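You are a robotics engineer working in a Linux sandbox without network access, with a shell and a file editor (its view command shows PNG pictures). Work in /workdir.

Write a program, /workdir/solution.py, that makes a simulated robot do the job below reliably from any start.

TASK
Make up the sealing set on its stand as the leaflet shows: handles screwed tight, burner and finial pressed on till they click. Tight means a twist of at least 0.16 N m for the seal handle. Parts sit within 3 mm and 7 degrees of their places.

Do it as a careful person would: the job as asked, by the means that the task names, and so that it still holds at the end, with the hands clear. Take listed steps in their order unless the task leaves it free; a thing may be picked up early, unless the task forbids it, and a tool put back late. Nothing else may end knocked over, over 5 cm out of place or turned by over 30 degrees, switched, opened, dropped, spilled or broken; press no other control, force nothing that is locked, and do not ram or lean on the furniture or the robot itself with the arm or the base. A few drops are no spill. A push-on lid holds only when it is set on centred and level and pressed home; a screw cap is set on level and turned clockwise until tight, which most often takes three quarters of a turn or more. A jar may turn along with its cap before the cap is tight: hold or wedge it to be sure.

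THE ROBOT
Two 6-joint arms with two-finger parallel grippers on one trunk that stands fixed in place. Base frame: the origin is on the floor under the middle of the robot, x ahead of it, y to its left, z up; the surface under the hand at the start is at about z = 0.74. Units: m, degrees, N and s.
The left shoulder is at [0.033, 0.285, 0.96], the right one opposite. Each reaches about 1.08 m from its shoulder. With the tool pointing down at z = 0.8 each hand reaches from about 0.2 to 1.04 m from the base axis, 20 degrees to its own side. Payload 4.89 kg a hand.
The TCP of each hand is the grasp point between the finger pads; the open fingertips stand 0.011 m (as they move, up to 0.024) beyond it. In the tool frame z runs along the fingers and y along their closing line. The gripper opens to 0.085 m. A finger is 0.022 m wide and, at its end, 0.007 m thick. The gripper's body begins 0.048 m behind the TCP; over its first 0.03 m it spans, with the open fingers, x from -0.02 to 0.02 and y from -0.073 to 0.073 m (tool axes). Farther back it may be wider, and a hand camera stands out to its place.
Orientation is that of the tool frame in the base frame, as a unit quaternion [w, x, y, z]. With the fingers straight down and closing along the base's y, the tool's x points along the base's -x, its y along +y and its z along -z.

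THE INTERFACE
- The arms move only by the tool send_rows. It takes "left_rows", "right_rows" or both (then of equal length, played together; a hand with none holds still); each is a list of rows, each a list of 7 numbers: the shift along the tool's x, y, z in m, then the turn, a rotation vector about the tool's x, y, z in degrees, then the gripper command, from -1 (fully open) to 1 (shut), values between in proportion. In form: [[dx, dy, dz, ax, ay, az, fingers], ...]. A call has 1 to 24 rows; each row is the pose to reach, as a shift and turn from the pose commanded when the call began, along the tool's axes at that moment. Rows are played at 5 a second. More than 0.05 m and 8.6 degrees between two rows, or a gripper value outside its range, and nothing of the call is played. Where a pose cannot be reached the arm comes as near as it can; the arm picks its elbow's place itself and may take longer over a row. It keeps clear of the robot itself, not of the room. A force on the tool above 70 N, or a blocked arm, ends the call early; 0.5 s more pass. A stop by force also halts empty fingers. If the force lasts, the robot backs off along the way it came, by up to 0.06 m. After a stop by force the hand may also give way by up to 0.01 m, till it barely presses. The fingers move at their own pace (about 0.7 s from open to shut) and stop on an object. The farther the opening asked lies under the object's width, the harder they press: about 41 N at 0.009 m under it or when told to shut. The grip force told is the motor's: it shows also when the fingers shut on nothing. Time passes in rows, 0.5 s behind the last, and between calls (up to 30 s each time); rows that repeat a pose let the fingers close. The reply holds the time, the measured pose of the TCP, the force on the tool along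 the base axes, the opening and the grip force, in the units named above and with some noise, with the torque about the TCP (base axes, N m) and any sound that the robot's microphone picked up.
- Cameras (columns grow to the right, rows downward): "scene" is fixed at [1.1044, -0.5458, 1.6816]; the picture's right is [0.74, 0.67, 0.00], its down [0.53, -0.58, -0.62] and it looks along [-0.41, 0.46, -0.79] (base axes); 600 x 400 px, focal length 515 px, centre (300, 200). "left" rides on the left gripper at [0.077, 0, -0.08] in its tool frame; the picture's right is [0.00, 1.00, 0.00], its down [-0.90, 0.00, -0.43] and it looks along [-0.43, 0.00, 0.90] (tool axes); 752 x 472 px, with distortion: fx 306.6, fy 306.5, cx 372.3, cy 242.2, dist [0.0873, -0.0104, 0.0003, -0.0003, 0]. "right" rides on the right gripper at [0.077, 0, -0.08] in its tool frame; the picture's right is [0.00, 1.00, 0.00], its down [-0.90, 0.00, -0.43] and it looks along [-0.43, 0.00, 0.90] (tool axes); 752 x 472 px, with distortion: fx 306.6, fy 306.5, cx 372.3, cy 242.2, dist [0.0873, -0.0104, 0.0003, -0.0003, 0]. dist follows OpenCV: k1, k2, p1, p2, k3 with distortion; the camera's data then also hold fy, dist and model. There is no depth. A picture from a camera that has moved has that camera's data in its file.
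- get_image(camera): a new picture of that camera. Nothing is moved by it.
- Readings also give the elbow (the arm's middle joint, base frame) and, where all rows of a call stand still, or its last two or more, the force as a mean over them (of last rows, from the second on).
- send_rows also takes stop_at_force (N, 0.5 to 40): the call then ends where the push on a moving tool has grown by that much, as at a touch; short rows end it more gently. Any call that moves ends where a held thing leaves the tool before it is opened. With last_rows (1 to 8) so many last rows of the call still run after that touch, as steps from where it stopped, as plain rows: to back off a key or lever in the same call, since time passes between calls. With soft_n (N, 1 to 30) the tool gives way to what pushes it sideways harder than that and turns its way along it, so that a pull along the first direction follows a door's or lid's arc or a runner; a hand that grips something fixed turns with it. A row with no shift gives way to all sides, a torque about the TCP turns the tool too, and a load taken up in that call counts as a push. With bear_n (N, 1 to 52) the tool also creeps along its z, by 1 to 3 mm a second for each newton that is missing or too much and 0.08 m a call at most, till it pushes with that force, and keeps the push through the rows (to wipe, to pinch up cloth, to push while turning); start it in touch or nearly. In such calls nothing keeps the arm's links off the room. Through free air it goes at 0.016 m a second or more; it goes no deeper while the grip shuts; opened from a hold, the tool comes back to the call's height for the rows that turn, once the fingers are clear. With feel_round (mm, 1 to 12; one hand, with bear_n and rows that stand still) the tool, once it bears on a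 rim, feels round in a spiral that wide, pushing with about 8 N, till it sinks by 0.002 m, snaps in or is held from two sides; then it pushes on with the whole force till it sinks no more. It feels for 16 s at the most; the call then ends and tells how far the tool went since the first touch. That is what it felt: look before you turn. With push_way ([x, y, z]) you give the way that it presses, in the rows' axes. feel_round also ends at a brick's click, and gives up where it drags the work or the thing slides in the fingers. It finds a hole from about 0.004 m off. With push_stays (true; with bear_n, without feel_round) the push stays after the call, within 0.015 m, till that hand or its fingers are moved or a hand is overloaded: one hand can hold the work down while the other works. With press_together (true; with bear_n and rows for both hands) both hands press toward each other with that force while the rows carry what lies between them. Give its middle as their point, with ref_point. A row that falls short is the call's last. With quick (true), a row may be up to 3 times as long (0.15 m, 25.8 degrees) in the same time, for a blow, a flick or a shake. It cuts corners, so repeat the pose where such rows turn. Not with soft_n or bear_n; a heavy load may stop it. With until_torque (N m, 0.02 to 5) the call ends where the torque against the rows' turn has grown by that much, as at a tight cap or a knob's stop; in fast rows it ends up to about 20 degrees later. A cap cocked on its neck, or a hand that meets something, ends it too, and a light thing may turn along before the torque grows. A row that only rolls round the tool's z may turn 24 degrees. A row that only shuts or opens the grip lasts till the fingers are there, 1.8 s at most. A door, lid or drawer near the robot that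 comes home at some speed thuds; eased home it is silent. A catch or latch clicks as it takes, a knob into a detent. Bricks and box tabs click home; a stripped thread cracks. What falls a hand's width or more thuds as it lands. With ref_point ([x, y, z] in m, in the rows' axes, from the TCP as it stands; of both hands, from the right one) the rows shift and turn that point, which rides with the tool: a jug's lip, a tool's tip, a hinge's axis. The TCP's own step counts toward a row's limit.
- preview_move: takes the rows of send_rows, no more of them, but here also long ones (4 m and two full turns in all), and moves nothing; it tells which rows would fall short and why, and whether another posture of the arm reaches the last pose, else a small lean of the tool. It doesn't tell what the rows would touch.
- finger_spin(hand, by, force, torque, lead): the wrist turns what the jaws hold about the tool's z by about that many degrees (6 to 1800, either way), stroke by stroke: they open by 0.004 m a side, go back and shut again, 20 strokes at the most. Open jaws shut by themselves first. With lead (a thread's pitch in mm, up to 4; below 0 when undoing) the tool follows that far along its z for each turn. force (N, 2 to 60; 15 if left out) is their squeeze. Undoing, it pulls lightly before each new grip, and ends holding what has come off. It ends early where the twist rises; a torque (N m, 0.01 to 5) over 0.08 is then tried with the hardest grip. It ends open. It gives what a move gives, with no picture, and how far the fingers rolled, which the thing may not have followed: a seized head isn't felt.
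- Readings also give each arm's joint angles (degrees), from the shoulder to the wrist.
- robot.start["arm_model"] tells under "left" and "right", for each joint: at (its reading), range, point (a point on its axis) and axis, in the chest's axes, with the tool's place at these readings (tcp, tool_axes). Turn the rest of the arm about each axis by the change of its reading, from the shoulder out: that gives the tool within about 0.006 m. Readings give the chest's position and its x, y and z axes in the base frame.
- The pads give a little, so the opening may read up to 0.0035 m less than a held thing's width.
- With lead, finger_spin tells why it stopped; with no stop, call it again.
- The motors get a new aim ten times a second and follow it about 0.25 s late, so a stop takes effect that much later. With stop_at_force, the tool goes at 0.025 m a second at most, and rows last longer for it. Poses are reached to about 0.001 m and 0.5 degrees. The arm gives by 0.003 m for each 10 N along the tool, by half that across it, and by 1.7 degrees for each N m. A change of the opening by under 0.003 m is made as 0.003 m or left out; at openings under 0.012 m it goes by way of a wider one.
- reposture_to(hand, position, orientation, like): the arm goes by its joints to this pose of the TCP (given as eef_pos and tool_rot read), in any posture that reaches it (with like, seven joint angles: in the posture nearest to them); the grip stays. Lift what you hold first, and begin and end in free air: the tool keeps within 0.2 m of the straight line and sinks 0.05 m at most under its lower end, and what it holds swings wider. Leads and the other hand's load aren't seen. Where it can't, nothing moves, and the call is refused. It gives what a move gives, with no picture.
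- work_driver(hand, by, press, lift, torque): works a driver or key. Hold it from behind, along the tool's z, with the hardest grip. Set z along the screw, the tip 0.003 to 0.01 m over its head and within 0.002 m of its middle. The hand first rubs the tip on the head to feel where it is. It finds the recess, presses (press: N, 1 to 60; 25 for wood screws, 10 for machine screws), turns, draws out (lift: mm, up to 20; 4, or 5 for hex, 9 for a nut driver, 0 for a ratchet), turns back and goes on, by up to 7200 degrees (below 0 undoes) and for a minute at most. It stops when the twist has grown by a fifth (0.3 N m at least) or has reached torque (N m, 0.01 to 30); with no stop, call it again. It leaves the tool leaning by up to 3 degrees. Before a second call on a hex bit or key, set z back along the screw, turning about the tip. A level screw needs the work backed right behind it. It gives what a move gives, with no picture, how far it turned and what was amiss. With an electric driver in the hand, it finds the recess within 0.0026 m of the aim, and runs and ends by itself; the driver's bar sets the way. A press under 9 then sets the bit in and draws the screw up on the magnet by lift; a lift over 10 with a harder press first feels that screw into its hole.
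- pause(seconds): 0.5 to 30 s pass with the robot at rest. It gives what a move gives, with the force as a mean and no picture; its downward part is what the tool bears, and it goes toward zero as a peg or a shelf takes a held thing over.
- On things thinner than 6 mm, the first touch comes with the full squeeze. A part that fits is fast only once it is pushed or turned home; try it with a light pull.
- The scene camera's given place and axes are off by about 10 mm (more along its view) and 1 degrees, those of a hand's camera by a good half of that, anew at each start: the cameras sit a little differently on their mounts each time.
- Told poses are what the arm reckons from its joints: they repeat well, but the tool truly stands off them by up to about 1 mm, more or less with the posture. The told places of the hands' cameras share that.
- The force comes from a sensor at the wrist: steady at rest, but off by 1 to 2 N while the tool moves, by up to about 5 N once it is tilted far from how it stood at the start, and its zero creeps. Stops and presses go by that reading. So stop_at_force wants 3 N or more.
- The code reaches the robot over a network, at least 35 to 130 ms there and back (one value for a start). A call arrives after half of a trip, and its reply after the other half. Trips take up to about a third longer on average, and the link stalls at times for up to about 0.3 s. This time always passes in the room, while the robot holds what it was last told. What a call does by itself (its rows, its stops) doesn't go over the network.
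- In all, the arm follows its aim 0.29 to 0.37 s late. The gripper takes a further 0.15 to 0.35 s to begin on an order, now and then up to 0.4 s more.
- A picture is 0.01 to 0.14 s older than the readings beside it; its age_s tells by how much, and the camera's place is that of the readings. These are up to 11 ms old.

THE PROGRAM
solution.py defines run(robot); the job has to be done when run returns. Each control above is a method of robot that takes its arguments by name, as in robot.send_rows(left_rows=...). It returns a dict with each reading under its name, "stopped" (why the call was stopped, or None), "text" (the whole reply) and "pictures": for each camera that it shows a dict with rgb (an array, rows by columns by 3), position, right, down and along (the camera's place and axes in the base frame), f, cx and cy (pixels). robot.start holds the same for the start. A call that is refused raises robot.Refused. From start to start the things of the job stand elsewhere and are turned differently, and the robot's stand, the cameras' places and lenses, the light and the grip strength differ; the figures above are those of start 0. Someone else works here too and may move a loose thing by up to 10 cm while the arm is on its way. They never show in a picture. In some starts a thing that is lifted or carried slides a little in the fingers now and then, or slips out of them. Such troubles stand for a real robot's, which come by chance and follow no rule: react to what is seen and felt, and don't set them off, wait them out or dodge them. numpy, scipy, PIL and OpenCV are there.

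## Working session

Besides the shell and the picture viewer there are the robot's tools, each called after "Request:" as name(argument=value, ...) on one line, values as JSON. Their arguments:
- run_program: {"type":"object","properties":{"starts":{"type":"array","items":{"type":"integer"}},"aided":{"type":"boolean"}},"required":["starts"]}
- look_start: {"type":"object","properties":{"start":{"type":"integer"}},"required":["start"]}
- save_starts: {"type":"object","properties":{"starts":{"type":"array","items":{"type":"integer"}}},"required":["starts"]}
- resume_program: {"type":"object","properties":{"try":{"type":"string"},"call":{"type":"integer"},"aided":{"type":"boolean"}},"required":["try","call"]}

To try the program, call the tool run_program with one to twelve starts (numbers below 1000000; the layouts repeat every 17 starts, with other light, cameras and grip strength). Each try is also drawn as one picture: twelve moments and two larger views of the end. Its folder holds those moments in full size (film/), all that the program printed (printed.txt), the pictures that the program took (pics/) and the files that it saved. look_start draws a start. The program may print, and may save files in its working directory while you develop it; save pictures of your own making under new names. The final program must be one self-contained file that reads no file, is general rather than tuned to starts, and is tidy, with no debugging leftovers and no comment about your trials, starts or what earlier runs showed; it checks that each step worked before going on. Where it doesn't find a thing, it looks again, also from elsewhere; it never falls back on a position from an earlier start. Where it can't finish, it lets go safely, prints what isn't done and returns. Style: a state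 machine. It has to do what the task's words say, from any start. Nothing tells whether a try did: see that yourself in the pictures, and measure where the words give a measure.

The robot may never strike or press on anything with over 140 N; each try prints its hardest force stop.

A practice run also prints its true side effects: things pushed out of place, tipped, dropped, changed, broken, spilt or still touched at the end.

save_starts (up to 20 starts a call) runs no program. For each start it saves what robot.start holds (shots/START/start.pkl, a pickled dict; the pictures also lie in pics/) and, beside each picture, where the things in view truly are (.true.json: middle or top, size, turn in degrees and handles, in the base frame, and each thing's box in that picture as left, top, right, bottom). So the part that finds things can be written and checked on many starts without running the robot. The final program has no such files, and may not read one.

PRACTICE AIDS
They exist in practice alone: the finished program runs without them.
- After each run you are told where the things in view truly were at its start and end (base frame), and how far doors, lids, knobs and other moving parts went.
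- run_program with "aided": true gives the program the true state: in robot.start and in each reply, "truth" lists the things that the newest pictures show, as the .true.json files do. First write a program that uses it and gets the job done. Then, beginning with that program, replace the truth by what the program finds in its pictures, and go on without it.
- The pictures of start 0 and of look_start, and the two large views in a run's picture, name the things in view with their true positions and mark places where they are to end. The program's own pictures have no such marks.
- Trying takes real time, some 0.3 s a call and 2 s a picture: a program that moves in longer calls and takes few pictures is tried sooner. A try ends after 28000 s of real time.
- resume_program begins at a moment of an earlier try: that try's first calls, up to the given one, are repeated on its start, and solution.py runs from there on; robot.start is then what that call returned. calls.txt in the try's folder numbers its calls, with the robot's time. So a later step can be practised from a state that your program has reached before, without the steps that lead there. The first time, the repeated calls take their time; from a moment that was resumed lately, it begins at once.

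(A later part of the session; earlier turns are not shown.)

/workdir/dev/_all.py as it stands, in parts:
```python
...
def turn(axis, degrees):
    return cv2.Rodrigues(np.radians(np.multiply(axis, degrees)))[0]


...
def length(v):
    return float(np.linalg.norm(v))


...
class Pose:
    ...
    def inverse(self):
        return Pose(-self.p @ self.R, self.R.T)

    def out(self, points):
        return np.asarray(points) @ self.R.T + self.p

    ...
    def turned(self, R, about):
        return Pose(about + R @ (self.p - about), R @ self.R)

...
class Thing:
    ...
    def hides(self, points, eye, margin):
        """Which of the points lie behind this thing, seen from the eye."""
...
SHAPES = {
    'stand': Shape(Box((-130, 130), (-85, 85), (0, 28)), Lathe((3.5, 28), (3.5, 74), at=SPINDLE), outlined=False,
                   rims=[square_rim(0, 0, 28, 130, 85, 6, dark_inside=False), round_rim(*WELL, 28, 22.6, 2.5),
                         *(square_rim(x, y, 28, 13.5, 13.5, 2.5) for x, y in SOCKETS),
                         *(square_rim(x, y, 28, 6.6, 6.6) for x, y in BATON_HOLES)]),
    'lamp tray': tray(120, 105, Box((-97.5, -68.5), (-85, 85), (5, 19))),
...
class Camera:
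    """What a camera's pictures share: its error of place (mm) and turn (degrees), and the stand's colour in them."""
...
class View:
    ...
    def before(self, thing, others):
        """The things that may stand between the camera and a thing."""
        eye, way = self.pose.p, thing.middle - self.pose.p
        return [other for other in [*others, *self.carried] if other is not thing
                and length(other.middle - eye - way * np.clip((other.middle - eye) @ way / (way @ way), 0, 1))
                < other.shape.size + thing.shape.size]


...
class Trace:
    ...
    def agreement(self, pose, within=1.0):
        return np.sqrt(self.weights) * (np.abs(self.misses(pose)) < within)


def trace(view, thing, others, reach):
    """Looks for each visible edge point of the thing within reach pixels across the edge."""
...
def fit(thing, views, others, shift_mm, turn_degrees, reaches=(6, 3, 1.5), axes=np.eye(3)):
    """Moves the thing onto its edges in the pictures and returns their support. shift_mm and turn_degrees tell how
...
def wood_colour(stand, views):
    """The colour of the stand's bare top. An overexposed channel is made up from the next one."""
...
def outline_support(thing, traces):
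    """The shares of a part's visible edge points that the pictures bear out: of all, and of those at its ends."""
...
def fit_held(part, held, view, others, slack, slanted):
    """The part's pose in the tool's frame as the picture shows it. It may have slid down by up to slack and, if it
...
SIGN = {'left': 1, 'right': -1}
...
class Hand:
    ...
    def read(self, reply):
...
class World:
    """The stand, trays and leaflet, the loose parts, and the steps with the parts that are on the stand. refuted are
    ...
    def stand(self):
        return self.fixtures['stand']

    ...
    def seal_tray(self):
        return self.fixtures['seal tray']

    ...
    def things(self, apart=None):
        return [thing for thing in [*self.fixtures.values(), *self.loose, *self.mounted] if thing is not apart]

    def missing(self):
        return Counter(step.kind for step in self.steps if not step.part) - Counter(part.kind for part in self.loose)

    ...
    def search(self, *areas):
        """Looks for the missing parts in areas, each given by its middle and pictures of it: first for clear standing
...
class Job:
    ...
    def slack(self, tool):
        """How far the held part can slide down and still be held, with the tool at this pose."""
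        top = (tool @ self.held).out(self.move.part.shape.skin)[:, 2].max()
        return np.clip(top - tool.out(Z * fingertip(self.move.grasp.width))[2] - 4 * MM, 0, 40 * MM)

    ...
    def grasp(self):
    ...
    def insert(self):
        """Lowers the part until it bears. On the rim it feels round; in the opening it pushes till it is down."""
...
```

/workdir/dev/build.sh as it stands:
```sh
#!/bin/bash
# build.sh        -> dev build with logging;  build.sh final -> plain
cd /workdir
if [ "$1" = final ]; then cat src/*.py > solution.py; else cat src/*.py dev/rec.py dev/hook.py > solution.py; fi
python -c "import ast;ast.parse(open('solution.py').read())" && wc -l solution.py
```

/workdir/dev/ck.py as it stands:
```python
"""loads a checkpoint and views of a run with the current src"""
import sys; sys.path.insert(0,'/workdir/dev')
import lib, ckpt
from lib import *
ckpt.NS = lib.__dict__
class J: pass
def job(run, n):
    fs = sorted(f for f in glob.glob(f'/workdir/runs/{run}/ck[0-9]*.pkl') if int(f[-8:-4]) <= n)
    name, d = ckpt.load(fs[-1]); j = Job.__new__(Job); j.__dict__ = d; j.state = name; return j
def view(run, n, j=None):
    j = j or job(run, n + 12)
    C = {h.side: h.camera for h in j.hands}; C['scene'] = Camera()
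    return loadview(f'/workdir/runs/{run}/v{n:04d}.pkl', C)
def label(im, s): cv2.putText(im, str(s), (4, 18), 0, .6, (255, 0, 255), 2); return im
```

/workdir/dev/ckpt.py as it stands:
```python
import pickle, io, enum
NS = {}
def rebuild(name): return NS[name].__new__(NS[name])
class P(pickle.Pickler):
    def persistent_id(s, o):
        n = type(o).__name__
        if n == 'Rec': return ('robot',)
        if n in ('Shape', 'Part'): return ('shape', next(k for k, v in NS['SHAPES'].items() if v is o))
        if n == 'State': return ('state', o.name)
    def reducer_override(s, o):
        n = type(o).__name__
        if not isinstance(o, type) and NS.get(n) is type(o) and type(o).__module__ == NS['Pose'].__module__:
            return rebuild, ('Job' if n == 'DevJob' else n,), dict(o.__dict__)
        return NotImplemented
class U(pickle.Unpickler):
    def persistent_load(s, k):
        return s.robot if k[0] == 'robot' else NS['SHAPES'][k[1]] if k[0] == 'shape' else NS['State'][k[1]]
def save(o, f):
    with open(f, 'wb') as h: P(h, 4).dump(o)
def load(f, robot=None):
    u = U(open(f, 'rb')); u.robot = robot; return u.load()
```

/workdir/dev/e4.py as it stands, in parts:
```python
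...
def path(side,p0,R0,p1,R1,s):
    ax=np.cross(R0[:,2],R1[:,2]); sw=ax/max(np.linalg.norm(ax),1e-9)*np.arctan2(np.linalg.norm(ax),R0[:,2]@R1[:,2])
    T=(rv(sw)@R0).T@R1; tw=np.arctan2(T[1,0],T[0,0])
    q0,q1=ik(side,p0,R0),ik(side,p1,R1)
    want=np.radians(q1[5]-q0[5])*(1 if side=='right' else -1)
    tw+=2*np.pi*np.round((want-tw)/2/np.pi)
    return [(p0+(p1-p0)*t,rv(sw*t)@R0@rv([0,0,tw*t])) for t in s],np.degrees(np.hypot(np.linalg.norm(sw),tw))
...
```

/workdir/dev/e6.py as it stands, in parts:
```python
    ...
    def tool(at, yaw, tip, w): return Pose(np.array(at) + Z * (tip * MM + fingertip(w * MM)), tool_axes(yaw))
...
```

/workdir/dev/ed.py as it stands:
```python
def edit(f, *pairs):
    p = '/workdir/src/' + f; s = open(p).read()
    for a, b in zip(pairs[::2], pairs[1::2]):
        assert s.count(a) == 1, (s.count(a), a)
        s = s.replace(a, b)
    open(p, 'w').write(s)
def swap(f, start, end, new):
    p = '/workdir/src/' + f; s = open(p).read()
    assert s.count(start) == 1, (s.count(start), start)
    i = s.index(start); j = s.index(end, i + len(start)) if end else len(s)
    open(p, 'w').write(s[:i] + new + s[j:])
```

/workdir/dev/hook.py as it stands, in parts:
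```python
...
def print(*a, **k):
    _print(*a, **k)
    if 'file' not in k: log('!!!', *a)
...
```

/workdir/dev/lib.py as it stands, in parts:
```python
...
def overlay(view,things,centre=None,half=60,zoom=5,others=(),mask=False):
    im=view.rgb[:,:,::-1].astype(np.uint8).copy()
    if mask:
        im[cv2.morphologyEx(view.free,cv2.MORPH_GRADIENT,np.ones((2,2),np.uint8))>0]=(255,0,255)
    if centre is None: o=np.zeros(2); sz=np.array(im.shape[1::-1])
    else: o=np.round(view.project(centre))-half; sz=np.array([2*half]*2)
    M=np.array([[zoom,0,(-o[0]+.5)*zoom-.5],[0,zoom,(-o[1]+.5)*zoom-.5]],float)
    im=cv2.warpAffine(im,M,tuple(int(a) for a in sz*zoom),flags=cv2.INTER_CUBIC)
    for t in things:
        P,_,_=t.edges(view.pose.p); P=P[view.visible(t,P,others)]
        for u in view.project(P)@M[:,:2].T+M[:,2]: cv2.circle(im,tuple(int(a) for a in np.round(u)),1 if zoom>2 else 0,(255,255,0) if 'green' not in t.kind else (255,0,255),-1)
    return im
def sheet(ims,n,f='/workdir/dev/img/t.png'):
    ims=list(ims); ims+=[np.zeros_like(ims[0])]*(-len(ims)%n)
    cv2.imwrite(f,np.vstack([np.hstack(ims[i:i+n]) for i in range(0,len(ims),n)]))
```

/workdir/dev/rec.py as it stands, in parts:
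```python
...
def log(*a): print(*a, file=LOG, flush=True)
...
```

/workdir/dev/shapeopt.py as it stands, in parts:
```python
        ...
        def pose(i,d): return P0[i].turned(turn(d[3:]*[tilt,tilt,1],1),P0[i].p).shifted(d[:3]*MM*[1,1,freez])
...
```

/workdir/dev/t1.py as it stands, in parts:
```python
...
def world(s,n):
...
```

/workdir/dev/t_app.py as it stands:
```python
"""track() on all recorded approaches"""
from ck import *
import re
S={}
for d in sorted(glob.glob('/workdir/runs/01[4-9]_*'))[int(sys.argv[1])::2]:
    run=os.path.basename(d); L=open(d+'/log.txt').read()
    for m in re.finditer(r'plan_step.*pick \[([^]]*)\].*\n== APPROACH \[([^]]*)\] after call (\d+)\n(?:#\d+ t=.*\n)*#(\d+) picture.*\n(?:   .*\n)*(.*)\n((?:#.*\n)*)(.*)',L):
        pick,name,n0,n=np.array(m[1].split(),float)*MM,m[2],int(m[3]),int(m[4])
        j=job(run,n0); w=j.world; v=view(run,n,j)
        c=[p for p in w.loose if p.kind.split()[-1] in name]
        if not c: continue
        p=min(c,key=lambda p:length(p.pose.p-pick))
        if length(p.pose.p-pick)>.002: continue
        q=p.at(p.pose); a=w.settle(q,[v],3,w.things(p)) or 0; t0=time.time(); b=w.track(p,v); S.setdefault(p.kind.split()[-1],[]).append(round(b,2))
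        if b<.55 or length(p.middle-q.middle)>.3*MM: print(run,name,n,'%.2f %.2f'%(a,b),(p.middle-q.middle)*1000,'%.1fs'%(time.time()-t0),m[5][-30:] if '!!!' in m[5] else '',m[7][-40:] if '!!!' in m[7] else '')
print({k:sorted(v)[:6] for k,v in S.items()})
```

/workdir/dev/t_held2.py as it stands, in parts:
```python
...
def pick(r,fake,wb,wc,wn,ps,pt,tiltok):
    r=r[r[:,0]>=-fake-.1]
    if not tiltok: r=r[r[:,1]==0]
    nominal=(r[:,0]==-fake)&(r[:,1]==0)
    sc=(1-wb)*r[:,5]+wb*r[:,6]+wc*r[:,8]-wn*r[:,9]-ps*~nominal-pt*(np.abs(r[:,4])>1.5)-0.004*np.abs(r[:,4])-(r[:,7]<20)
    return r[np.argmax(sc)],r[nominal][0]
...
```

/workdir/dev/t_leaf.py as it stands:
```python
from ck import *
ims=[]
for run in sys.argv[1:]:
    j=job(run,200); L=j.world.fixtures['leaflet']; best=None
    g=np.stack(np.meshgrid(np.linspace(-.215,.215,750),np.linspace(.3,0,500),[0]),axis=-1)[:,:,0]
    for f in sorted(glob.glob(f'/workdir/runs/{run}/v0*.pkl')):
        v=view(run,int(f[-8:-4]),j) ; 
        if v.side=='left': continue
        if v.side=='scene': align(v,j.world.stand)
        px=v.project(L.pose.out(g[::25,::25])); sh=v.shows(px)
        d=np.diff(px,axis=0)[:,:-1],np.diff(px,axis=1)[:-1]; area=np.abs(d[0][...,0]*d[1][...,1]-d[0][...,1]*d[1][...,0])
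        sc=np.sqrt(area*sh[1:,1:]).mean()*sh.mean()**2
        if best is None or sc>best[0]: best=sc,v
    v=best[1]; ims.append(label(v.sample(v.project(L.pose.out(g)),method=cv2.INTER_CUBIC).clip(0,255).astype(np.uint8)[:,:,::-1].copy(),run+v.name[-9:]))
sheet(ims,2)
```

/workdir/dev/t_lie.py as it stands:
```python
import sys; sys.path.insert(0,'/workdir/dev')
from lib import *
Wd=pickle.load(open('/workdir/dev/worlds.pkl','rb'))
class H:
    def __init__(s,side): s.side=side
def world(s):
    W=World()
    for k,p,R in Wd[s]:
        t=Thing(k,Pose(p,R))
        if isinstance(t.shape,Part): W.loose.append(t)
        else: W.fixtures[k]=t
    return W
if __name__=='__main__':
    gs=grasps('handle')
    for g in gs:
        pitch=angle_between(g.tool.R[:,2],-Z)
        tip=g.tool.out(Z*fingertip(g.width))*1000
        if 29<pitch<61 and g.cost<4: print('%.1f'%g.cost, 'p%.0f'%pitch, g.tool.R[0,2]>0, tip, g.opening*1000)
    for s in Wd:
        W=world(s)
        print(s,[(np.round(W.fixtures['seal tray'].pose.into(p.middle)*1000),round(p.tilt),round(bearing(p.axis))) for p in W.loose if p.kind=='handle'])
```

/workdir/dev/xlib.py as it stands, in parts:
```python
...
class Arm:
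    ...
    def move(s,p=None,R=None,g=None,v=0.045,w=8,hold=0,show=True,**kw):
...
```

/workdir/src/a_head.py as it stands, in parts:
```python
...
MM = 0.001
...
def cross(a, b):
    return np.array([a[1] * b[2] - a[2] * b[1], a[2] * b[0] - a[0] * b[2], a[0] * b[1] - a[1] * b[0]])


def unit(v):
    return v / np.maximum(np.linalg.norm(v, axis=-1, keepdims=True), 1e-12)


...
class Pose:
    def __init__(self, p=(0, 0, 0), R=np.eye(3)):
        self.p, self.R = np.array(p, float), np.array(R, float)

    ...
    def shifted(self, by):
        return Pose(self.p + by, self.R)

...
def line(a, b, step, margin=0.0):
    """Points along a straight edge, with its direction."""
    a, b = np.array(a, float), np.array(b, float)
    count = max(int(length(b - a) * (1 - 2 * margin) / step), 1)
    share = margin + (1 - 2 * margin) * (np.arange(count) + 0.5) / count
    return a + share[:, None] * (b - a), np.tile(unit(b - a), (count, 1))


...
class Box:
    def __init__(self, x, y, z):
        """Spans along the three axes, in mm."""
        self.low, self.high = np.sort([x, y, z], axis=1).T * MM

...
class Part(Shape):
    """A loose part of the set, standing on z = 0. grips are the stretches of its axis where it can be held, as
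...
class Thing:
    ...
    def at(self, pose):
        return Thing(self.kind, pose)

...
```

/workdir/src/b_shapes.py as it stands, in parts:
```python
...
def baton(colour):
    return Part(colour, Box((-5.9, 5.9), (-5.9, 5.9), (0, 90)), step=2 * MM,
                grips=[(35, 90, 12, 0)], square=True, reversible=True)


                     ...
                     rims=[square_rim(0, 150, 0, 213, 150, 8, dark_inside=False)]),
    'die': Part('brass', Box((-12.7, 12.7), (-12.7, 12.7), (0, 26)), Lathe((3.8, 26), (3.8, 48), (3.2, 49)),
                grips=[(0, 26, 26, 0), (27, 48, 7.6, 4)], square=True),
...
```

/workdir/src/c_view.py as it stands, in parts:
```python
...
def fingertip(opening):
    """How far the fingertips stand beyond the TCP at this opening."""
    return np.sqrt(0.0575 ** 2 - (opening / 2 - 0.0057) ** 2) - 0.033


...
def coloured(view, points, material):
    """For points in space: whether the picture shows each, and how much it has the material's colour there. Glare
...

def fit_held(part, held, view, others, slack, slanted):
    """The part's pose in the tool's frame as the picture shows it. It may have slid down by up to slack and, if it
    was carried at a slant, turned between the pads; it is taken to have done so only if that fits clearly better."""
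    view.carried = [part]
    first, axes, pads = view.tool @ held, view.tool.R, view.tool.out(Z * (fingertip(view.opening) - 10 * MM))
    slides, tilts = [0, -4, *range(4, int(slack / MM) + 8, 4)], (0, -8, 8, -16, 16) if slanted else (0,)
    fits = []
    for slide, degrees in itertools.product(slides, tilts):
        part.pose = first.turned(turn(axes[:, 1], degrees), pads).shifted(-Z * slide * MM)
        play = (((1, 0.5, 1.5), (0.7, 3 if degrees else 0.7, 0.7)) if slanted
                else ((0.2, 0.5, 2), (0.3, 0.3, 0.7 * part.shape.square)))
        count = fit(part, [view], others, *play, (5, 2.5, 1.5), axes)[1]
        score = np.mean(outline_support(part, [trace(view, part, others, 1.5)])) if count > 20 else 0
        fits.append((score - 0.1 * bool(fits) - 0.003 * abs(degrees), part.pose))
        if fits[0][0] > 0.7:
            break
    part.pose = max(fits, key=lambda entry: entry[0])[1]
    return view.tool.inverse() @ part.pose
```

View /workdir/dev/img/t.png

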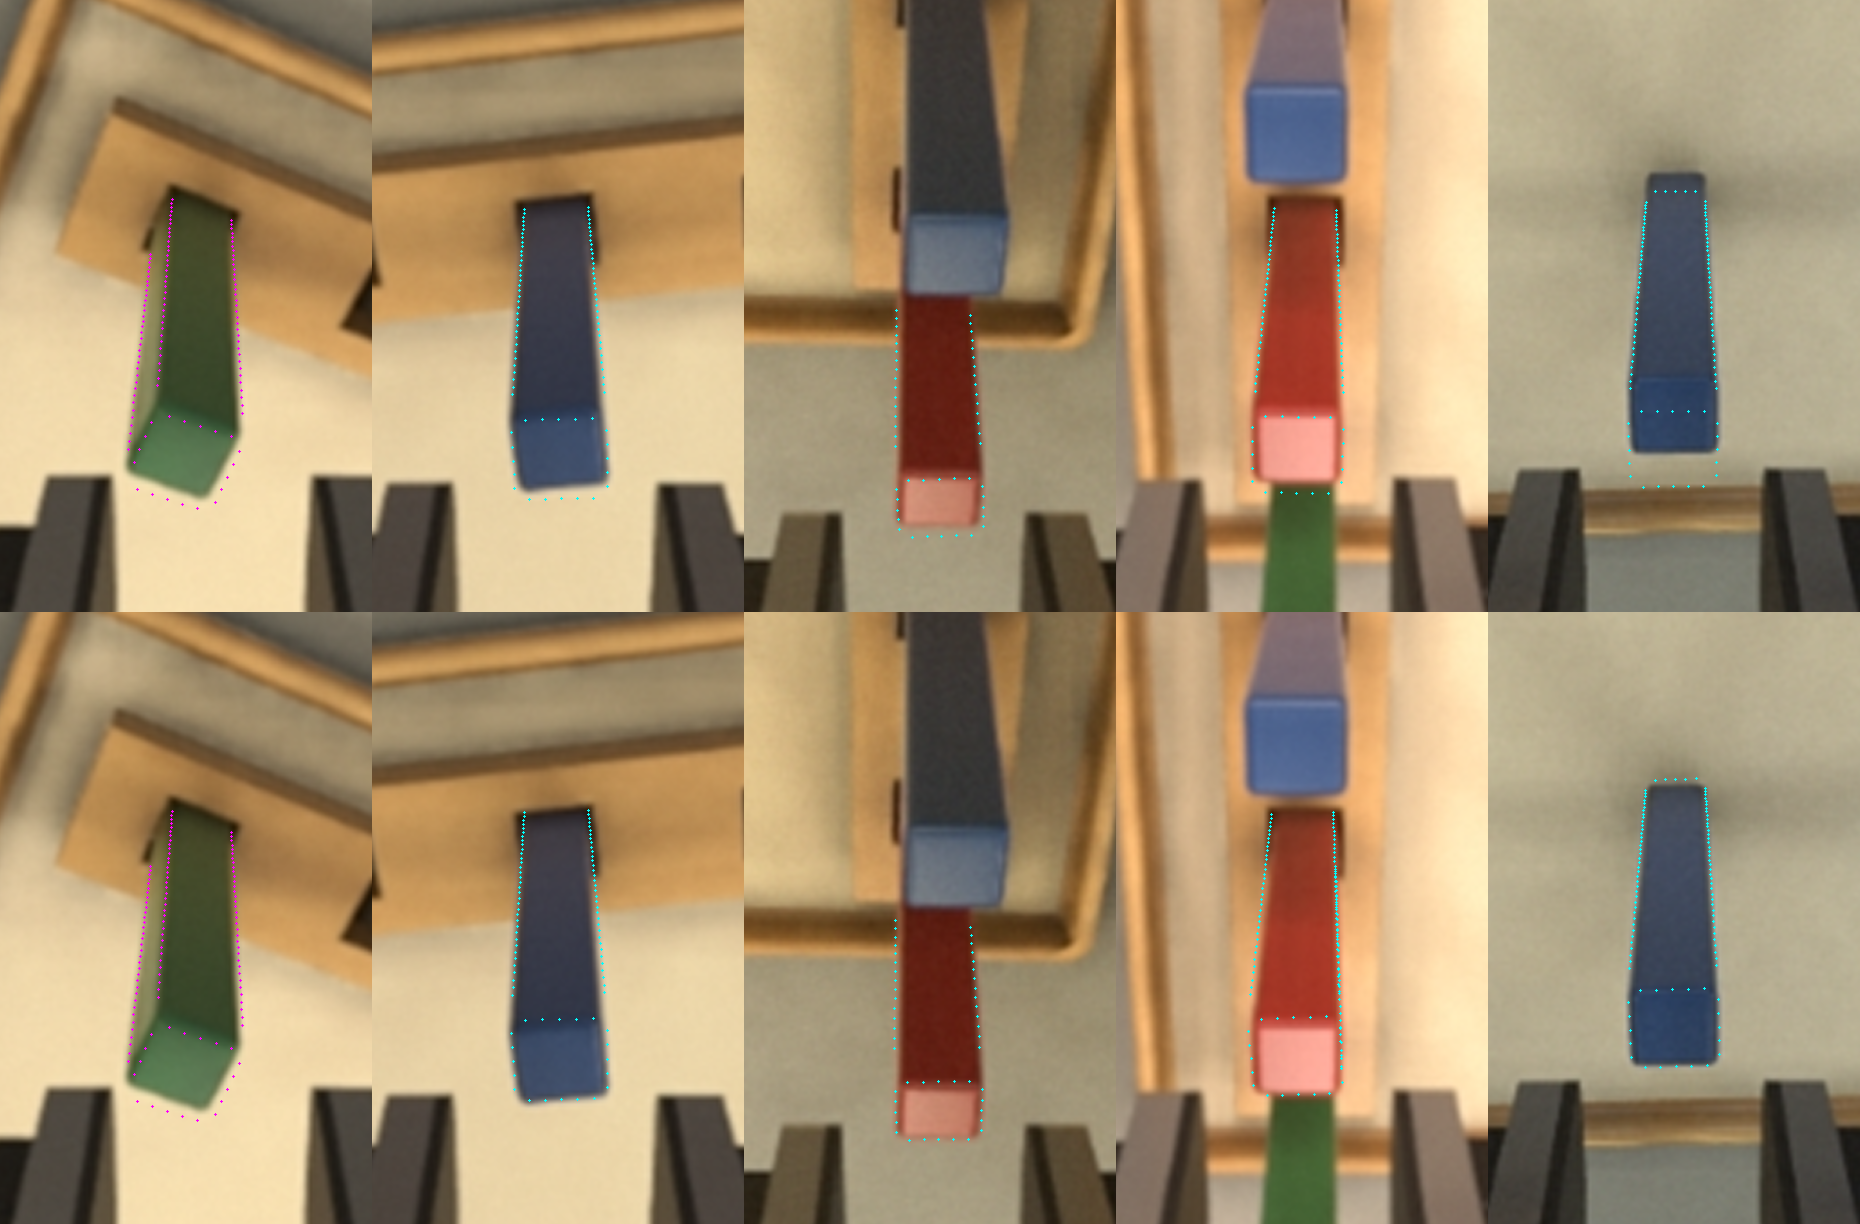

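```bash
cd /workdir && sed -n '/^def line(/,/^class Lathe/p' src/a_head.py
```

```text
def line(a, b, step, margin=0.0):
    """Points along a straight edge, with its direction."""
    a, b = np.array(a, float), np.array(b, float)
    count = max(int(length(b - a) * (1 - 2 * margin) / step), 1)
    share = margin + (1 - 2 * margin) * (np.arange(count) + 0.5) / count
    return a + share[:, None] * (b - a), np.tile(unit(b - a), (count, 1))


def circle(centre, radius, step):
    angles = np.linspace(0, 2 * np.pi, max(int(2 * np.pi * radius / step), 10), endpoint=False)
    outward = np.c_[np.cos(angles), np.sin(angles), 0 * angles]
    return np.add(centre, radius * outward), np.cross(Z, outward)


class Box:
    def __init__(self, x, y, z):
        """Spans along the three axes, in mm."""
        self.low, self.high = np.sort([x, y, z], axis=1).T * MM

    def distance(self, points):
        beyond = np.maximum(self.low - points, points - self.high)
        return np.linalg.norm(np.maximum(beyond, 0), axis=-1) + np.minimum(beyond.max(axis=-1), 0)

    def contains(self, points, margin):
        return ((points > self.low - margin) & (points < self.high + margin)).all(axis=-1)

    def edges(self, eye, step):
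        seen = [eye < self.low, eye > self.high]
        found = []
        for along, i, j in itertools.product(range(3), (0, 1), (0, 1)):
            u, v = (along + 1) % 3, (along + 2) % 3
            if seen[i][u] or seen[j][v]:
                a, b = self.low.copy(), self.high.copy()
                a[u] = b[u] = (self.low, self.high)[i][u]
                a[v] = b[v] = (self.low, self.high)[j][v]
                found.append(line(a, b, step, 0.06))
        return found

    def skin(self, step):
        """Points on the surface, closer together along the edges than on the faces."""
        found = []
        for gap, faces in ((step, 2), (3 * step, 1)):
            grid = [np.linspace(a, b, int(np.ceil((b - a) / gap)) + 1) for a, b in zip(self.low, self.high)]
            points = np.stack(np.meshgrid(*grid), axis=-1).reshape(-1, 3)
            found.append(points[((points == self.low) | (points == self.high)).sum(axis=1) >= faces])
        return np.vstack(found)


class Lathe:
```

```bash
cd /workdir && python - <<'EOF'
import sys; sys.path.insert(0,'dev')
from ed import *
edit('a_head.py','''    def __init__(self, x, y, z):
        """Spans along the three axes, in mm."""
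        self.low, self.high = np.sort([x, y, z], axis=1).T * MM
''','''    def __init__(self, x, y, z, rounded=0.0):
        """Spans along the three axes and the radius of the edges, in mm."""
        self.low, self.high = np.sort([x, y, z], axis=1).T * MM
        self.rounded = rounded * MM
''','''                found.append(line(a, b, step, 0.06))
''','''                corner = np.eye(3)[u] * (2 * i - 1) + np.eye(3)[v] * (2 * j - 1)
                normal = unit(corner if seen[i][u] and seen[j][v] else cross(b - a, eye - a))
                inset = self.rounded * (normal * np.sign(normal @ corner) - corner)
                found.append(line(a + inset, b + inset, step, 0.06))
''')
EOF
cat > dev/t_bat.py <<'EOF'
from ck import *
import re
C=[]
for d in sorted(glob.glob('/workdir/runs/01[4-9]_*')):
    run=os.path.basename(d); L=open(d+'/log.txt').read()
    for m in list(re.finditer(r'== APPROACH \[%s[^]]*\] after call (\d+)\n(?:#\d+ t=.*\n)*#(\d+) picture.*\n(?:   .*\n)*== GRASP'%sys.argv[1],L))[:3]:
        n=int(m[2]); j=job(run,n); v=view(run,n,j); p=j.move.part; C.append((v,p,v.before(p,j.world.things(p))))
def ev(shape):
    R=[]
    for v,p,o in C:
        best=(0,)
        for dx in (-1,0,1):
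            q=p.at(p.pose.shifted(v.tool.R[:,0]*[1,1,0]*dx*MM)); q.shape=shape
            fit(q,[v],o,(2,2,0),(0,0,3),(2.5,1.5)); t=trace(v,q,o,1.5)
            r=(t.agreement(q.pose,.5).mean()+outline_support(q,[t])[1],t.agreement(q.pose,.5).mean(),*outline_support(q,[t]))
            best=max(best,r)
        R.append(best)
    return np.mean(R,0)[1:],np.min(R,0)[1:]
np.set_printoptions(precision=3)
if sys.argv[1]=='baton':
  for h,r,H in [(5.9,0,90),(5.9,.8,90),(6,.8,90),(6,1.2,90),(6,1.6,90),(6,2,90),(5.9,1.2,90),(6.1,1.2,90),(6,1.2,89),(6,1.2,91)]:
    print(h,r,H,*ev(Part('red',Box((-h,h),(-h,h),(0,H),r),step=2*MM,grips=[],square=True)))
else:
  for h,r in [(12.7,0),(13,.5),(13,1),(13,1.5),(12.85,.7)]:
    print(h,r,*ev(Part('brass',Box((-h,h),(-h,h),(0,26),r),SHAPES['die'].pieces[1],grips=[],square=True)))
EOF
cd dev; (python t_bat.py baton > /tmp/a0 2>&1 & python t_bat.py die > /tmp/a1 2>&1; wait); cat /tmp/a0 /tmp/a1
```

```text
5.9 0 90 [0.597 0.78  0.741] [0.356 0.584 0.432]
5.9 0.8 90 [0.633 0.808 0.783] [0.463 0.579 0.439]
6 0.8 90 [0.585 0.773 0.736] [0.367 0.591 0.42 ]
6 1.2 90 [0.707 0.86  0.849] [0.518 0.612 0.488]
6 1.6 90 [0.719 0.877 0.871] [0.5   0.596 0.468]
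6 2 90 [0.73  0.899 0.892] [0.438 0.628 0.47 ]
5.9 1.2 90 [0.744 0.915 0.907] [0.425 0.628 0.487]
6.1 1.2 90 [0.659 0.807 0.787] [0.473 0.625 0.291]
6 1.2 89 [0.722 0.869 0.86 ] [0.541 0.637 0.492]
6 1.2 91 [0.693 0.839 0.833] [0.506 0.598 0.484]
12.7 0 [0.719 0.931 0.913] [0.476 0.832 0.655]
13 0.5 [0.657 0.905 0.882] [0.516 0.758 0.727]
13 1 [0.709 0.929 0.904] [0.538 0.834 0.771]
13 1.5 [0.748 0.943 0.926] [0.59  0.852 0.813]
12.85 0.7 [0.732 0.937 0.915] [0.563 0.847 0.673]
```

```bash
cd /workdir/dev && sed -i 's/in \[(5.9,0,90).*\]:/in [(5.9,1.6,90),(5.8,1.2,90),(5.8,1.6,90),(5.7,1.2,90),(5.85,1.4,89.5),(5.8,1.2,89)]:/; s/in \[(12.7,0).*\]:/in [(12.85,1.2),(12.85,1.6),(13,2),(12.7,1),(13,2.5)]:/' t_bat.py; (python t_bat.py baton > /tmp/a0 2>&1 & python t_bat.py die > /tmp/a1 2>&1; wait); cat /tmp/a0 /tmp/a1
```

```text
5.9 1.6 90 [0.765 0.921 0.915] [0.412 0.598 0.476]
5.8 1.2 90 [0.783 0.929 0.925] [0.438 0.597 0.475]
5.8 1.6 90 [0.781 0.932 0.928] [0.45  0.601 0.472]
5.7 1.2 90 [0.787 0.937 0.934] [0.53  0.589 0.473]
5.85 1.4 89.5 [0.78  0.923 0.918] [0.438 0.628 0.486]
5.8 1.2 89 [0.777 0.934 0.93 ] [0.45  0.626 0.49 ]
12.85 1.2 [0.756 0.942 0.931] [0.574 0.844 0.783]
12.85 1.6 [0.746 0.932 0.919] [0.598 0.826 0.781]
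13 2 [0.747 0.939 0.922] [0.536 0.852 0.85 ]
12.7 1 [0.701 0.924 0.91 ] [0.568 0.826 0.698]
13 2.5 [0.73  0.919 0.898] [0.569 0.768 0.768]
```

```bash
cd /workdir && python - <<'EOF'
import sys; sys.path.insert(0,'dev')
from ed import *
edit('b_shapes.py','Box((-5.9, 5.9), (-5.9, 5.9), (0, 90))','Box((-5.75, 5.75), (-5.75, 5.75), (0, 90), 1.2)',
'Box((-12.7, 12.7), (-12.7, 12.7), (0, 26)), Lathe','Box((-12.9, 12.9), (-12.9, 12.9), (0, 26), 1.3), Lathe')
EOF
grep -n "shape" dev/ckpt.py
cat > dev/t_h5.py <<'EOF'
"""fit_held on all recorded carries"""
from ck import *
import re
N=0
for d in sorted(glob.glob('/workdir/runs/01[4-9]_*'))[int(sys.argv[1])::2]:
    run=os.path.basename(d); L=open(d+'/log.txt').read()
    for m in re.finditer(r'== GRASP.*\n(?:#.*\n)*== CARRY \[([^]]*)\] after call (\d+)\n(?:#\d+ t=.*\n)*#(\d+) picture',L):
        name,n0,n=m.group(1),int(m.group(2)),int(m.group(3))
        j=job(run,n0); v=view(run,n,j); p=j.move.part; mv=j.move
        if not max(mv.grasp.width-6*MM,3*MM)<v.opening: continue
        o=j.world.things(p); N+=1
        h=fit_held(p,j.held,v,o,j.slack(mv.goal@j.held.inverse()),min(mv.pick.R[2,2],mv.goal.R[2,2])<.99)
        dd=(h.out(p.shape.middle)-j.held.out(p.shape.middle))*1000; s=np.array(outline_support(p,[trace(v,p,o,1.5)]))
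        if length(dd)>2 or s.mean()<.55: print(run,name,n,dd,Rotation.from_matrix(h.R@j.held.R.T).as_rotvec(degrees=True)[1].round(1),s)
print(N)
EOF
cd dev; (python t_h5.py 0 > /tmp/a0 2>&1 & python t_h5.py 1 > /tmp/a1 2>&1; wait); cat /tmp/a0 /tmp/a1
```

```text
8:        if n in ('Shape', 'Part'): return ('shape', next(k for k, v in NS['SHAPES'].items() if v is o))
17:        return s.robot if k[0] == 'robot' else NS['SHAPES'][k[1]] if k[0] == 'shape' else NS['State'][k[1]]
014_start0 die 3 114 [0.04 0.4  3.33] 0.1 [0.79 0.79]
015_start13 baton 2 (red) 408 [ 0.06 -0.04  8.39] 0.0 [0.79 0.79]
015_start13 baton 3 (green) 430 [-0.05 -0.17 43.89] 0.0 [0.93 0.93]
015_start5 green spool 369 [-0.18 -0.28 -5.59] 0.0 [0.68 0.68]
015_start5 baton 2 (red) 443 [ 0.04 -0.26  2.95] 0.1 [0.78 0.78]
015_start5 baton 3 (green) 468 [ 0.04 -0.14  2.63] 0.1 [0.77 0.77]
015_start5 baton 4 (blue) 481 [ 0.05 -0.32  2.16] 0.1 [0.84 0.84]
015_start8 baton 2 (red) 454 [ 0.04 -0.53 43.92] 0.0 [0.86 0.86]
016_start21 handle 3 219 [2.74 0.49 2.59] -0.1 [0.86 0.82]
148
015_start15 handle 3 207 [ 1.03 -0.29 -1.84] 0.0 [0.81 0.72]
015_start15 baton 2 (red) 403 [-0.11 -0.13 40.69] 0.0 [0.72 0.72]
015_start7 handle 3 209 [ 2.33 -0.43 -1.01] 4.6 [0.9 0.9]
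015_start7 baton 1 (red) 394 [-0.02 -0.38  7.85] -0.0 [0.82 0.82]
015_start7 baton 3 (green) 424 [ 0.09 -0.44 32.01] 0.0 [0.9 0.9]
015_start7 baton 4 (blue) 467 [ 0.03 -0.51 11.46] 0.0 [0.78 0.78]
016_start23 baton 2 (red) 376 [ 0.05 -0.34  2.13] 0.1 [0.7 0.7]
016_start32 handle 3 211 [ 1.24  0.19 -2.17] -0.1 [0.83 0.75]
146
```

```bash
cd /workdir/dev && cat > t2.py <<'EOF'
from ck import *
ims=[]
for run,n in (('015_start13',408),('015_start13',430),('015_start8',454),('015_start7',394),('015_start7',424),('015_start7',467)):
    j=job(run,n-1); v=view(run,n,j); p=j.move.part; mv=j.move; o=j.world.things(p)
    a=p.at(v.tool@j.held); v.carried=[a]; i1=label(overlay(v,[a],v.tool.out(Z*.025),125,1.8),n)[:,70:-70]
    fit_held(p,j.held,v,o,j.slack(mv.goal@j.held.inverse()),False)
    ims.append(np.vstack([i1,overlay(v,[p],v.tool.out(Z*.025),125,1.8)[:,70:-70]]))
sheet(ims,6)
EOF
sed -i 's/1 if zoom>2 else 0/1 if zoom>1.7 else 0/' lib.py; python t2.py
```

```text
(no output)
```

View /workdir/dev/img/t.png

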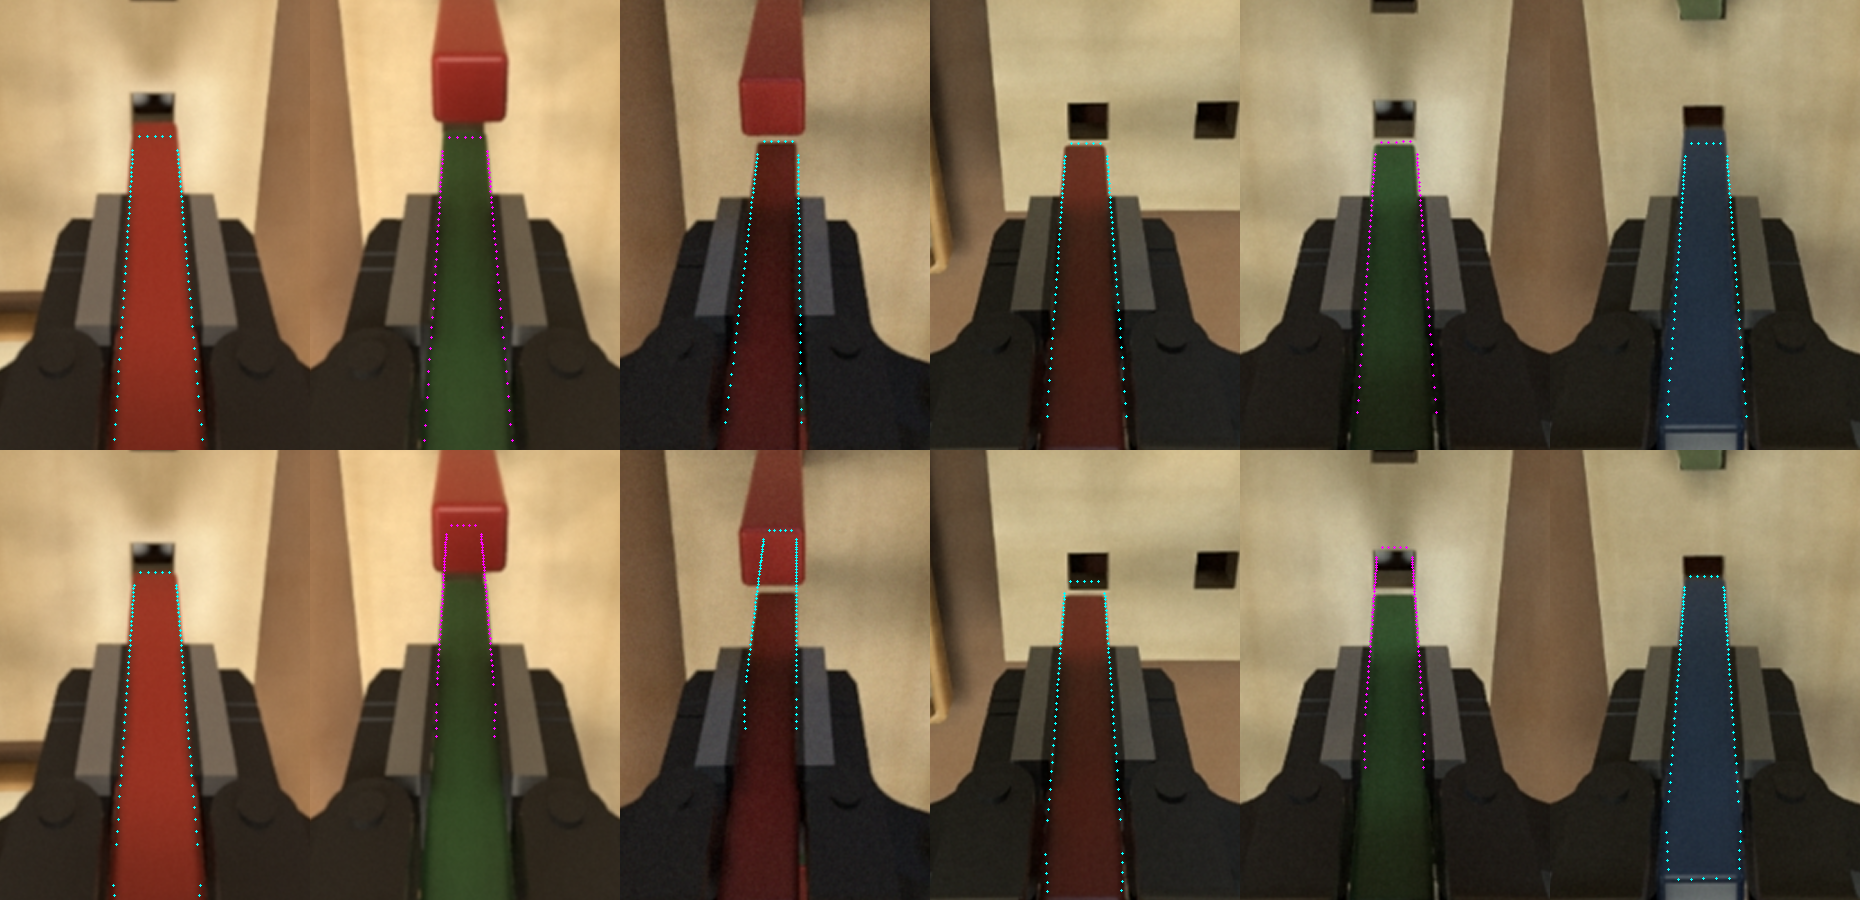

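```bash
cd /workdir && python - <<'EOF'
import sys; sys.path.insert(0,'dev')
from ed import *
swap('c_view.py','def fit_held(',None,'''def fit_held(part, held, view, others, slack, slanted):
    """The part's pose in the tool's frame as the picture shows it. It may have slid down by up to slack and, if it
    was carried at a slant, turned between the pads. It is taken to have done so only if its edges fit clearly better
    that way and its colour is gone from the place that it would have left."""
    view.carried = [part]
    part.pose = first = view.tool @ held
    eye, axes, pads = view.pose.p, view.tool.R, view.tool.out(Z * (fingertip(view.opening) - 10 * MM))
    behind = 2 * part.inside - eye
    colour = coloured(view, behind, part.shape.material)[1]
    slides, tilts = [0, -4, *range(4, int(slack / MM) + 8, 4)], (0, -8, 8, -16, 16) if slanted else (0,)
    fits = []
    for slide, degrees in itertools.product(slides, tilts):
        part.pose = first.turned(turn(axes[:, 1], degrees), pads).shifted(-Z * slide * MM)
        play = (((1, 0.5, 1.5), (0.7, 3 if degrees else 0.7, 0.7)) if slanted
                else ((0.2, 0.5, 2), (0.3, 0.3, 0.7 * part.shape.square)))
        count = fit(part, [view], others, *play, (5, 2.5, 1.5), axes)[1]
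        score = np.mean(outline_support(part, [trace(view, part, others, 1.5)])) if count > 20 else 0
        left_behind = np.mean(colour * ~part.hides(behind, eye, MM))
        fits.append((score - 2 * left_behind - 0.1 * bool(fits) - 0.003 * abs(degrees), part.pose))
        if fits[0][0] > 0.7:
            break
    part.pose = max(fits, key=lambda entry: entry[0])[1]
    return view.tool.inverse() @ part.pose
''')
EOF
cd dev; (python t_h5.py 0 > /tmp/a0 2>&1 & python t_h5.py 1 > /tmp/a1 2>&1; wait); cat /tmp/a0 /tmp/a1; cat t_q.py; cat t_mc.py
```

```text
014_start0 die 3 114 [0.04 0.4  3.33] 0.1 [0.79 0.79]
015_start13 baton 2 (red) 408 [ 0.06 -0.04  8.39] 0.0 [0.79 0.79]
015_start13 baton 3 (green) 430 [-0.02 -0.03  7.95] -0.0 [0.9 0.9]
015_start5 green spool 369 [-0.18 -0.28 -5.59] 0.0 [0.68 0.68]
015_start5 baton 2 (red) 443 [ 0.04 -0.26  2.95] 0.1 [0.78 0.78]
015_start5 baton 3 (green) 468 [ 0.04 -0.14  2.63] 0.1 [0.77 0.77]
015_start5 baton 4 (blue) 481 [ 0.05 -0.32  2.16] 0.1 [0.84 0.84]
015_start8 baton 2 (red) 454 [-0.   -0.39  7.38] -0.0 [0.79 0.79]
016_start21 handle 3 219 [2.74 0.49 2.59] -0.1 [0.86 0.82]
148
015_start15 handle 3 207 [ 1.03 -0.29 -1.84] 0.0 [0.81 0.72]
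015_start15 baton 2 (red) 403 [-0.11 -0.13 40.69] 0.0 [0.72 0.72]
015_start7 handle 3 209 [ 2.33 -0.43 -1.01] 4.6 [0.9 0.9]
015_start7 baton 1 (red) 394 [-0.02 -0.38  7.85] -0.0 [0.82 0.82]
015_start7 baton 3 (green) 424 [ 0.01 -0.4   7.25] 0.0 [0.84 0.81]
015_start7 baton 4 (blue) 467 [ 0.03 -0.51 11.46] 0.0 [0.78 0.78]
016_start23 baton 2 (red) 376 [ 0.05 -0.34  2.13] 0.1 [0.7 0.7]
016_start32 handle 3 211 [ 1.24  0.19 -2.17] -0.1 [0.83 0.75]
146
"""qualities of true and of free-standing false candidates in the survey pictures"""
from ck import *
import re
for f in sorted(glob.glob(f'/workdir/runs/{sys.argv[1]}/log.txt'))[int(sys.argv[2])::2]:
    run=f.split('/')[-2]; L=open(f).read(); m=re.search(r'== CHOOSE \[\] after call (\d+)',L)
    j=job(run,int(m[1])); W=j.world; W.loose=[]; W.refuted=[]
    pics=[(int(n),c) for n,c in re.findall(r'#(\d+) picture (left|right)',L[:m.start()])][-16:]
    V={c:[view(run,n,j) for n,cc in pics if cc==c] for c in SIGN}
    A=(W.seal_tray.pose.p,V['right'][:1]+V['right'][5:]),(W.stand.pose.p,V['left'][1:5]),(W.fixtures['lamp tray'].pose.p,V['left'][:1]+V['left'][5:])
    t0=time.time(); W.search(*A); dt=time.time()-t0; real=W.loose; W.loose=[]; rows=[]
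    tree=cKDTree([a[0][:2] for a in A])
    for k,(c,views) in enumerate(A):
        spots=grid_of(c,.26,2*MM); spots[:,2]=W.floor(spots); spots=spots[np.linalg.norm((spots-c)[:,:2],axis=1)<tree.query(spots[:,:2])[0]+.07]
        for kind in {p.kind for p in real}:
            for lying in (False,True):
                tried=[]
                for sc,p in guesses(kind,views,spots,lying):
                    true=any(o.kind==kind and length(o.middle-p.middle)<4*MM and angle_between(o.axis,p.axis)<20 for o in real)
                    W.loose=real; over=W.overlaps(p); W.loose=[]
                    if (over and not true) or any(p.is_near(o) for o in tried) or len(tried)>7: continue
                    tried.append(p); rows.append((kind,true,sc,W.settle(p,views) or 0,lying))
    pickle.dump(rows,open(f'/tmp/q_{run}.pkl','wb'))
    T=W.fixtures['lamp tray'].pose
    print(run,'%.0fs'%dt,len(real),sorted(np.round(T.into(p.pose.p)*1000)[:2].tolist()[::-1] for p in real if 'baton' in p.kind),flush=True)
"""planner on parts dropped at random places: t_mc.py seed count [kind]"""
from t_lie import *
rng=np.random.default_rng(int(sys.argv[1])); out=[]
def staged(s,k):
    W=world(s)
    for st in W.steps[:k]:
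        p=next(p for p in W.loose if p.kind==st.kind); W.loose.remove(p); p.pose=W.seat(st,st.home); st.part=p; st.done=True
    return W
for it in range(int(sys.argv[2])):
    s=rng.choice(list(Wd)); k=rng.choice([i for i,st in enumerate(leaflet_steps()) if len(sys.argv)<4 or sys.argv[3] in st.kind]); W=staged(s,k); st=W.steps[k]
    same=[p for p in W.loose if p.kind==st.kind]; p=same[0]; W.loose=[o for o in W.loose if o is not p]
    for o in same[1:]: o.kind='other'
    src=p.middle; room=Room(W)
    for _ in range(200):
        u=rng.uniform(); at=src*u+(1-u)*W.seat(st,0).p+rng.normal(0,.04,3); at[2]=W.floor(at[None])[0]
        R=resting_poses(st.kind,rng.uniform()<(0.97 if p.shape.height>40 else .7)); p.pose=R[rng.integers(len(R))].shifted(at)
        sk=p.skin
        if np.ptp(W.floor(sk))<1e-4 and all(o.distance(sk).min()>-.0003 for o in W.things() if length(o.middle-p.middle)<o.shape.size+p.shape.size): break
    W.loose.append(p); hands=[H('right'),H('left')]; row=[]; t0=time.time(); tilt=p.tilt
    high=room.cloud[room.cloud[:,2]>at[2]+.002]; near=cKDTree(high[:,:2]).query(p.skin[:,:2])[0].min()
    first=(s,k,p.pose)
    for n in range(5):
        m=plan_step(W,hands,st)
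        if m is None: row.append('FAIL'); break
        if m.hand is not hands[0]: hands.reverse()
        row.append(f"{m.hand.side[0]}{m.cost:.0f}p{angle_between(m.grasp.tool.R[:,2],-Z):.0f}")
        p.pose=m.goal
        if m.final: break
    else: row.append('LOOP')
    print(s,st.kind,'tilt %.0f floor %.0f near %.0f'%(tilt,(at[2]-TABLE_Z)*1000,near*1000),*row,'%.0fs'%(time.time()-t0),flush=True)
```

```bash
cd /workdir/dev && cat > t_sv.py <<'EOF'
"""search on the recorded surveys"""
from ck import *
import re
for f in sorted(glob.glob(f'/workdir/runs/{sys.argv[1]}/log.txt'))[int(sys.argv[2])::2]:
    run=f.split('/')[-2]; L=open(f).read(); m=re.search(r'== CHOOSE \[\] after call (\d+)',L)
    j=job(run,int(m[1])); W=j.world; W.loose=[]; W.refuted=[]
    pics=[(int(n),c) for n,c in re.findall(r'#(\d+) picture (left|right)',L[:m.start()])][-16:]
    V={c:[view(run,n,j) for n,cc in pics if cc==c] for c in SIGN}
    for c in V: V[c][0].camera.wood=wood_colour(W.stand,V[c][1:5])
    A=(W.seal_tray.pose.p,V['right'][:1]+V['right'][5:]),(W.stand.pose.p,V['left'][1:5]),(W.fixtures['lamp tray'].pose.p,V['left'][:1]+V['left'][5:])
    t0=time.time(); W.search(*A)
    print(run,'%.0fs'%(time.time()-t0),len(W.loose),dict(W.missing()),[(p.kind,round(p.tilt)) for p in W.loose if p.tilt>1],flush=True)
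EOF
(python t_sv.py '01[456]_*' 0 > /tmp/a0 2>&1 & python t_sv.py '01[456]_*' 1 > /tmp/a1 2>&1; wait); cat /tmp/a0 /tmp/a1; python t_leaf.py 016_start27; ls -la img/t.png; cd ..; dev/build.sh
```

```text
014_start0 14s 19 {} [('handle', 86)]
014_start12 18s 19 {} [('handle', 86)]
015_start13 5s 19 {} []
015_start2 21s 19 {} [('handle', 86)]
015_start5 13s 19 {} [('handle', 86)]
015_start8 16s 19 {} [('handle', 86)]
016_start21 17s 19 {} [('handle', 86)]
016_start27 14s 19 {} [('handle', 86)]
014_start1 17s 19 {} [('handle', 86)]
014_start14 5s 19 {} []
015_start15 15s 19 {} [('handle', 86)]
015_start3 5s 19 {} []
015_start7 21s 19 {} [('handle', 86)]
015_start9 35s 19 {} [('handle', 86)]
016_start23 23s 19 {} [('handle', 86)]
016_start32 15s 19 {} [('handle', 86)]
-rw-r--r-- 1 agent agent 624063 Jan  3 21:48 img/t.png
2120 solution.py
```

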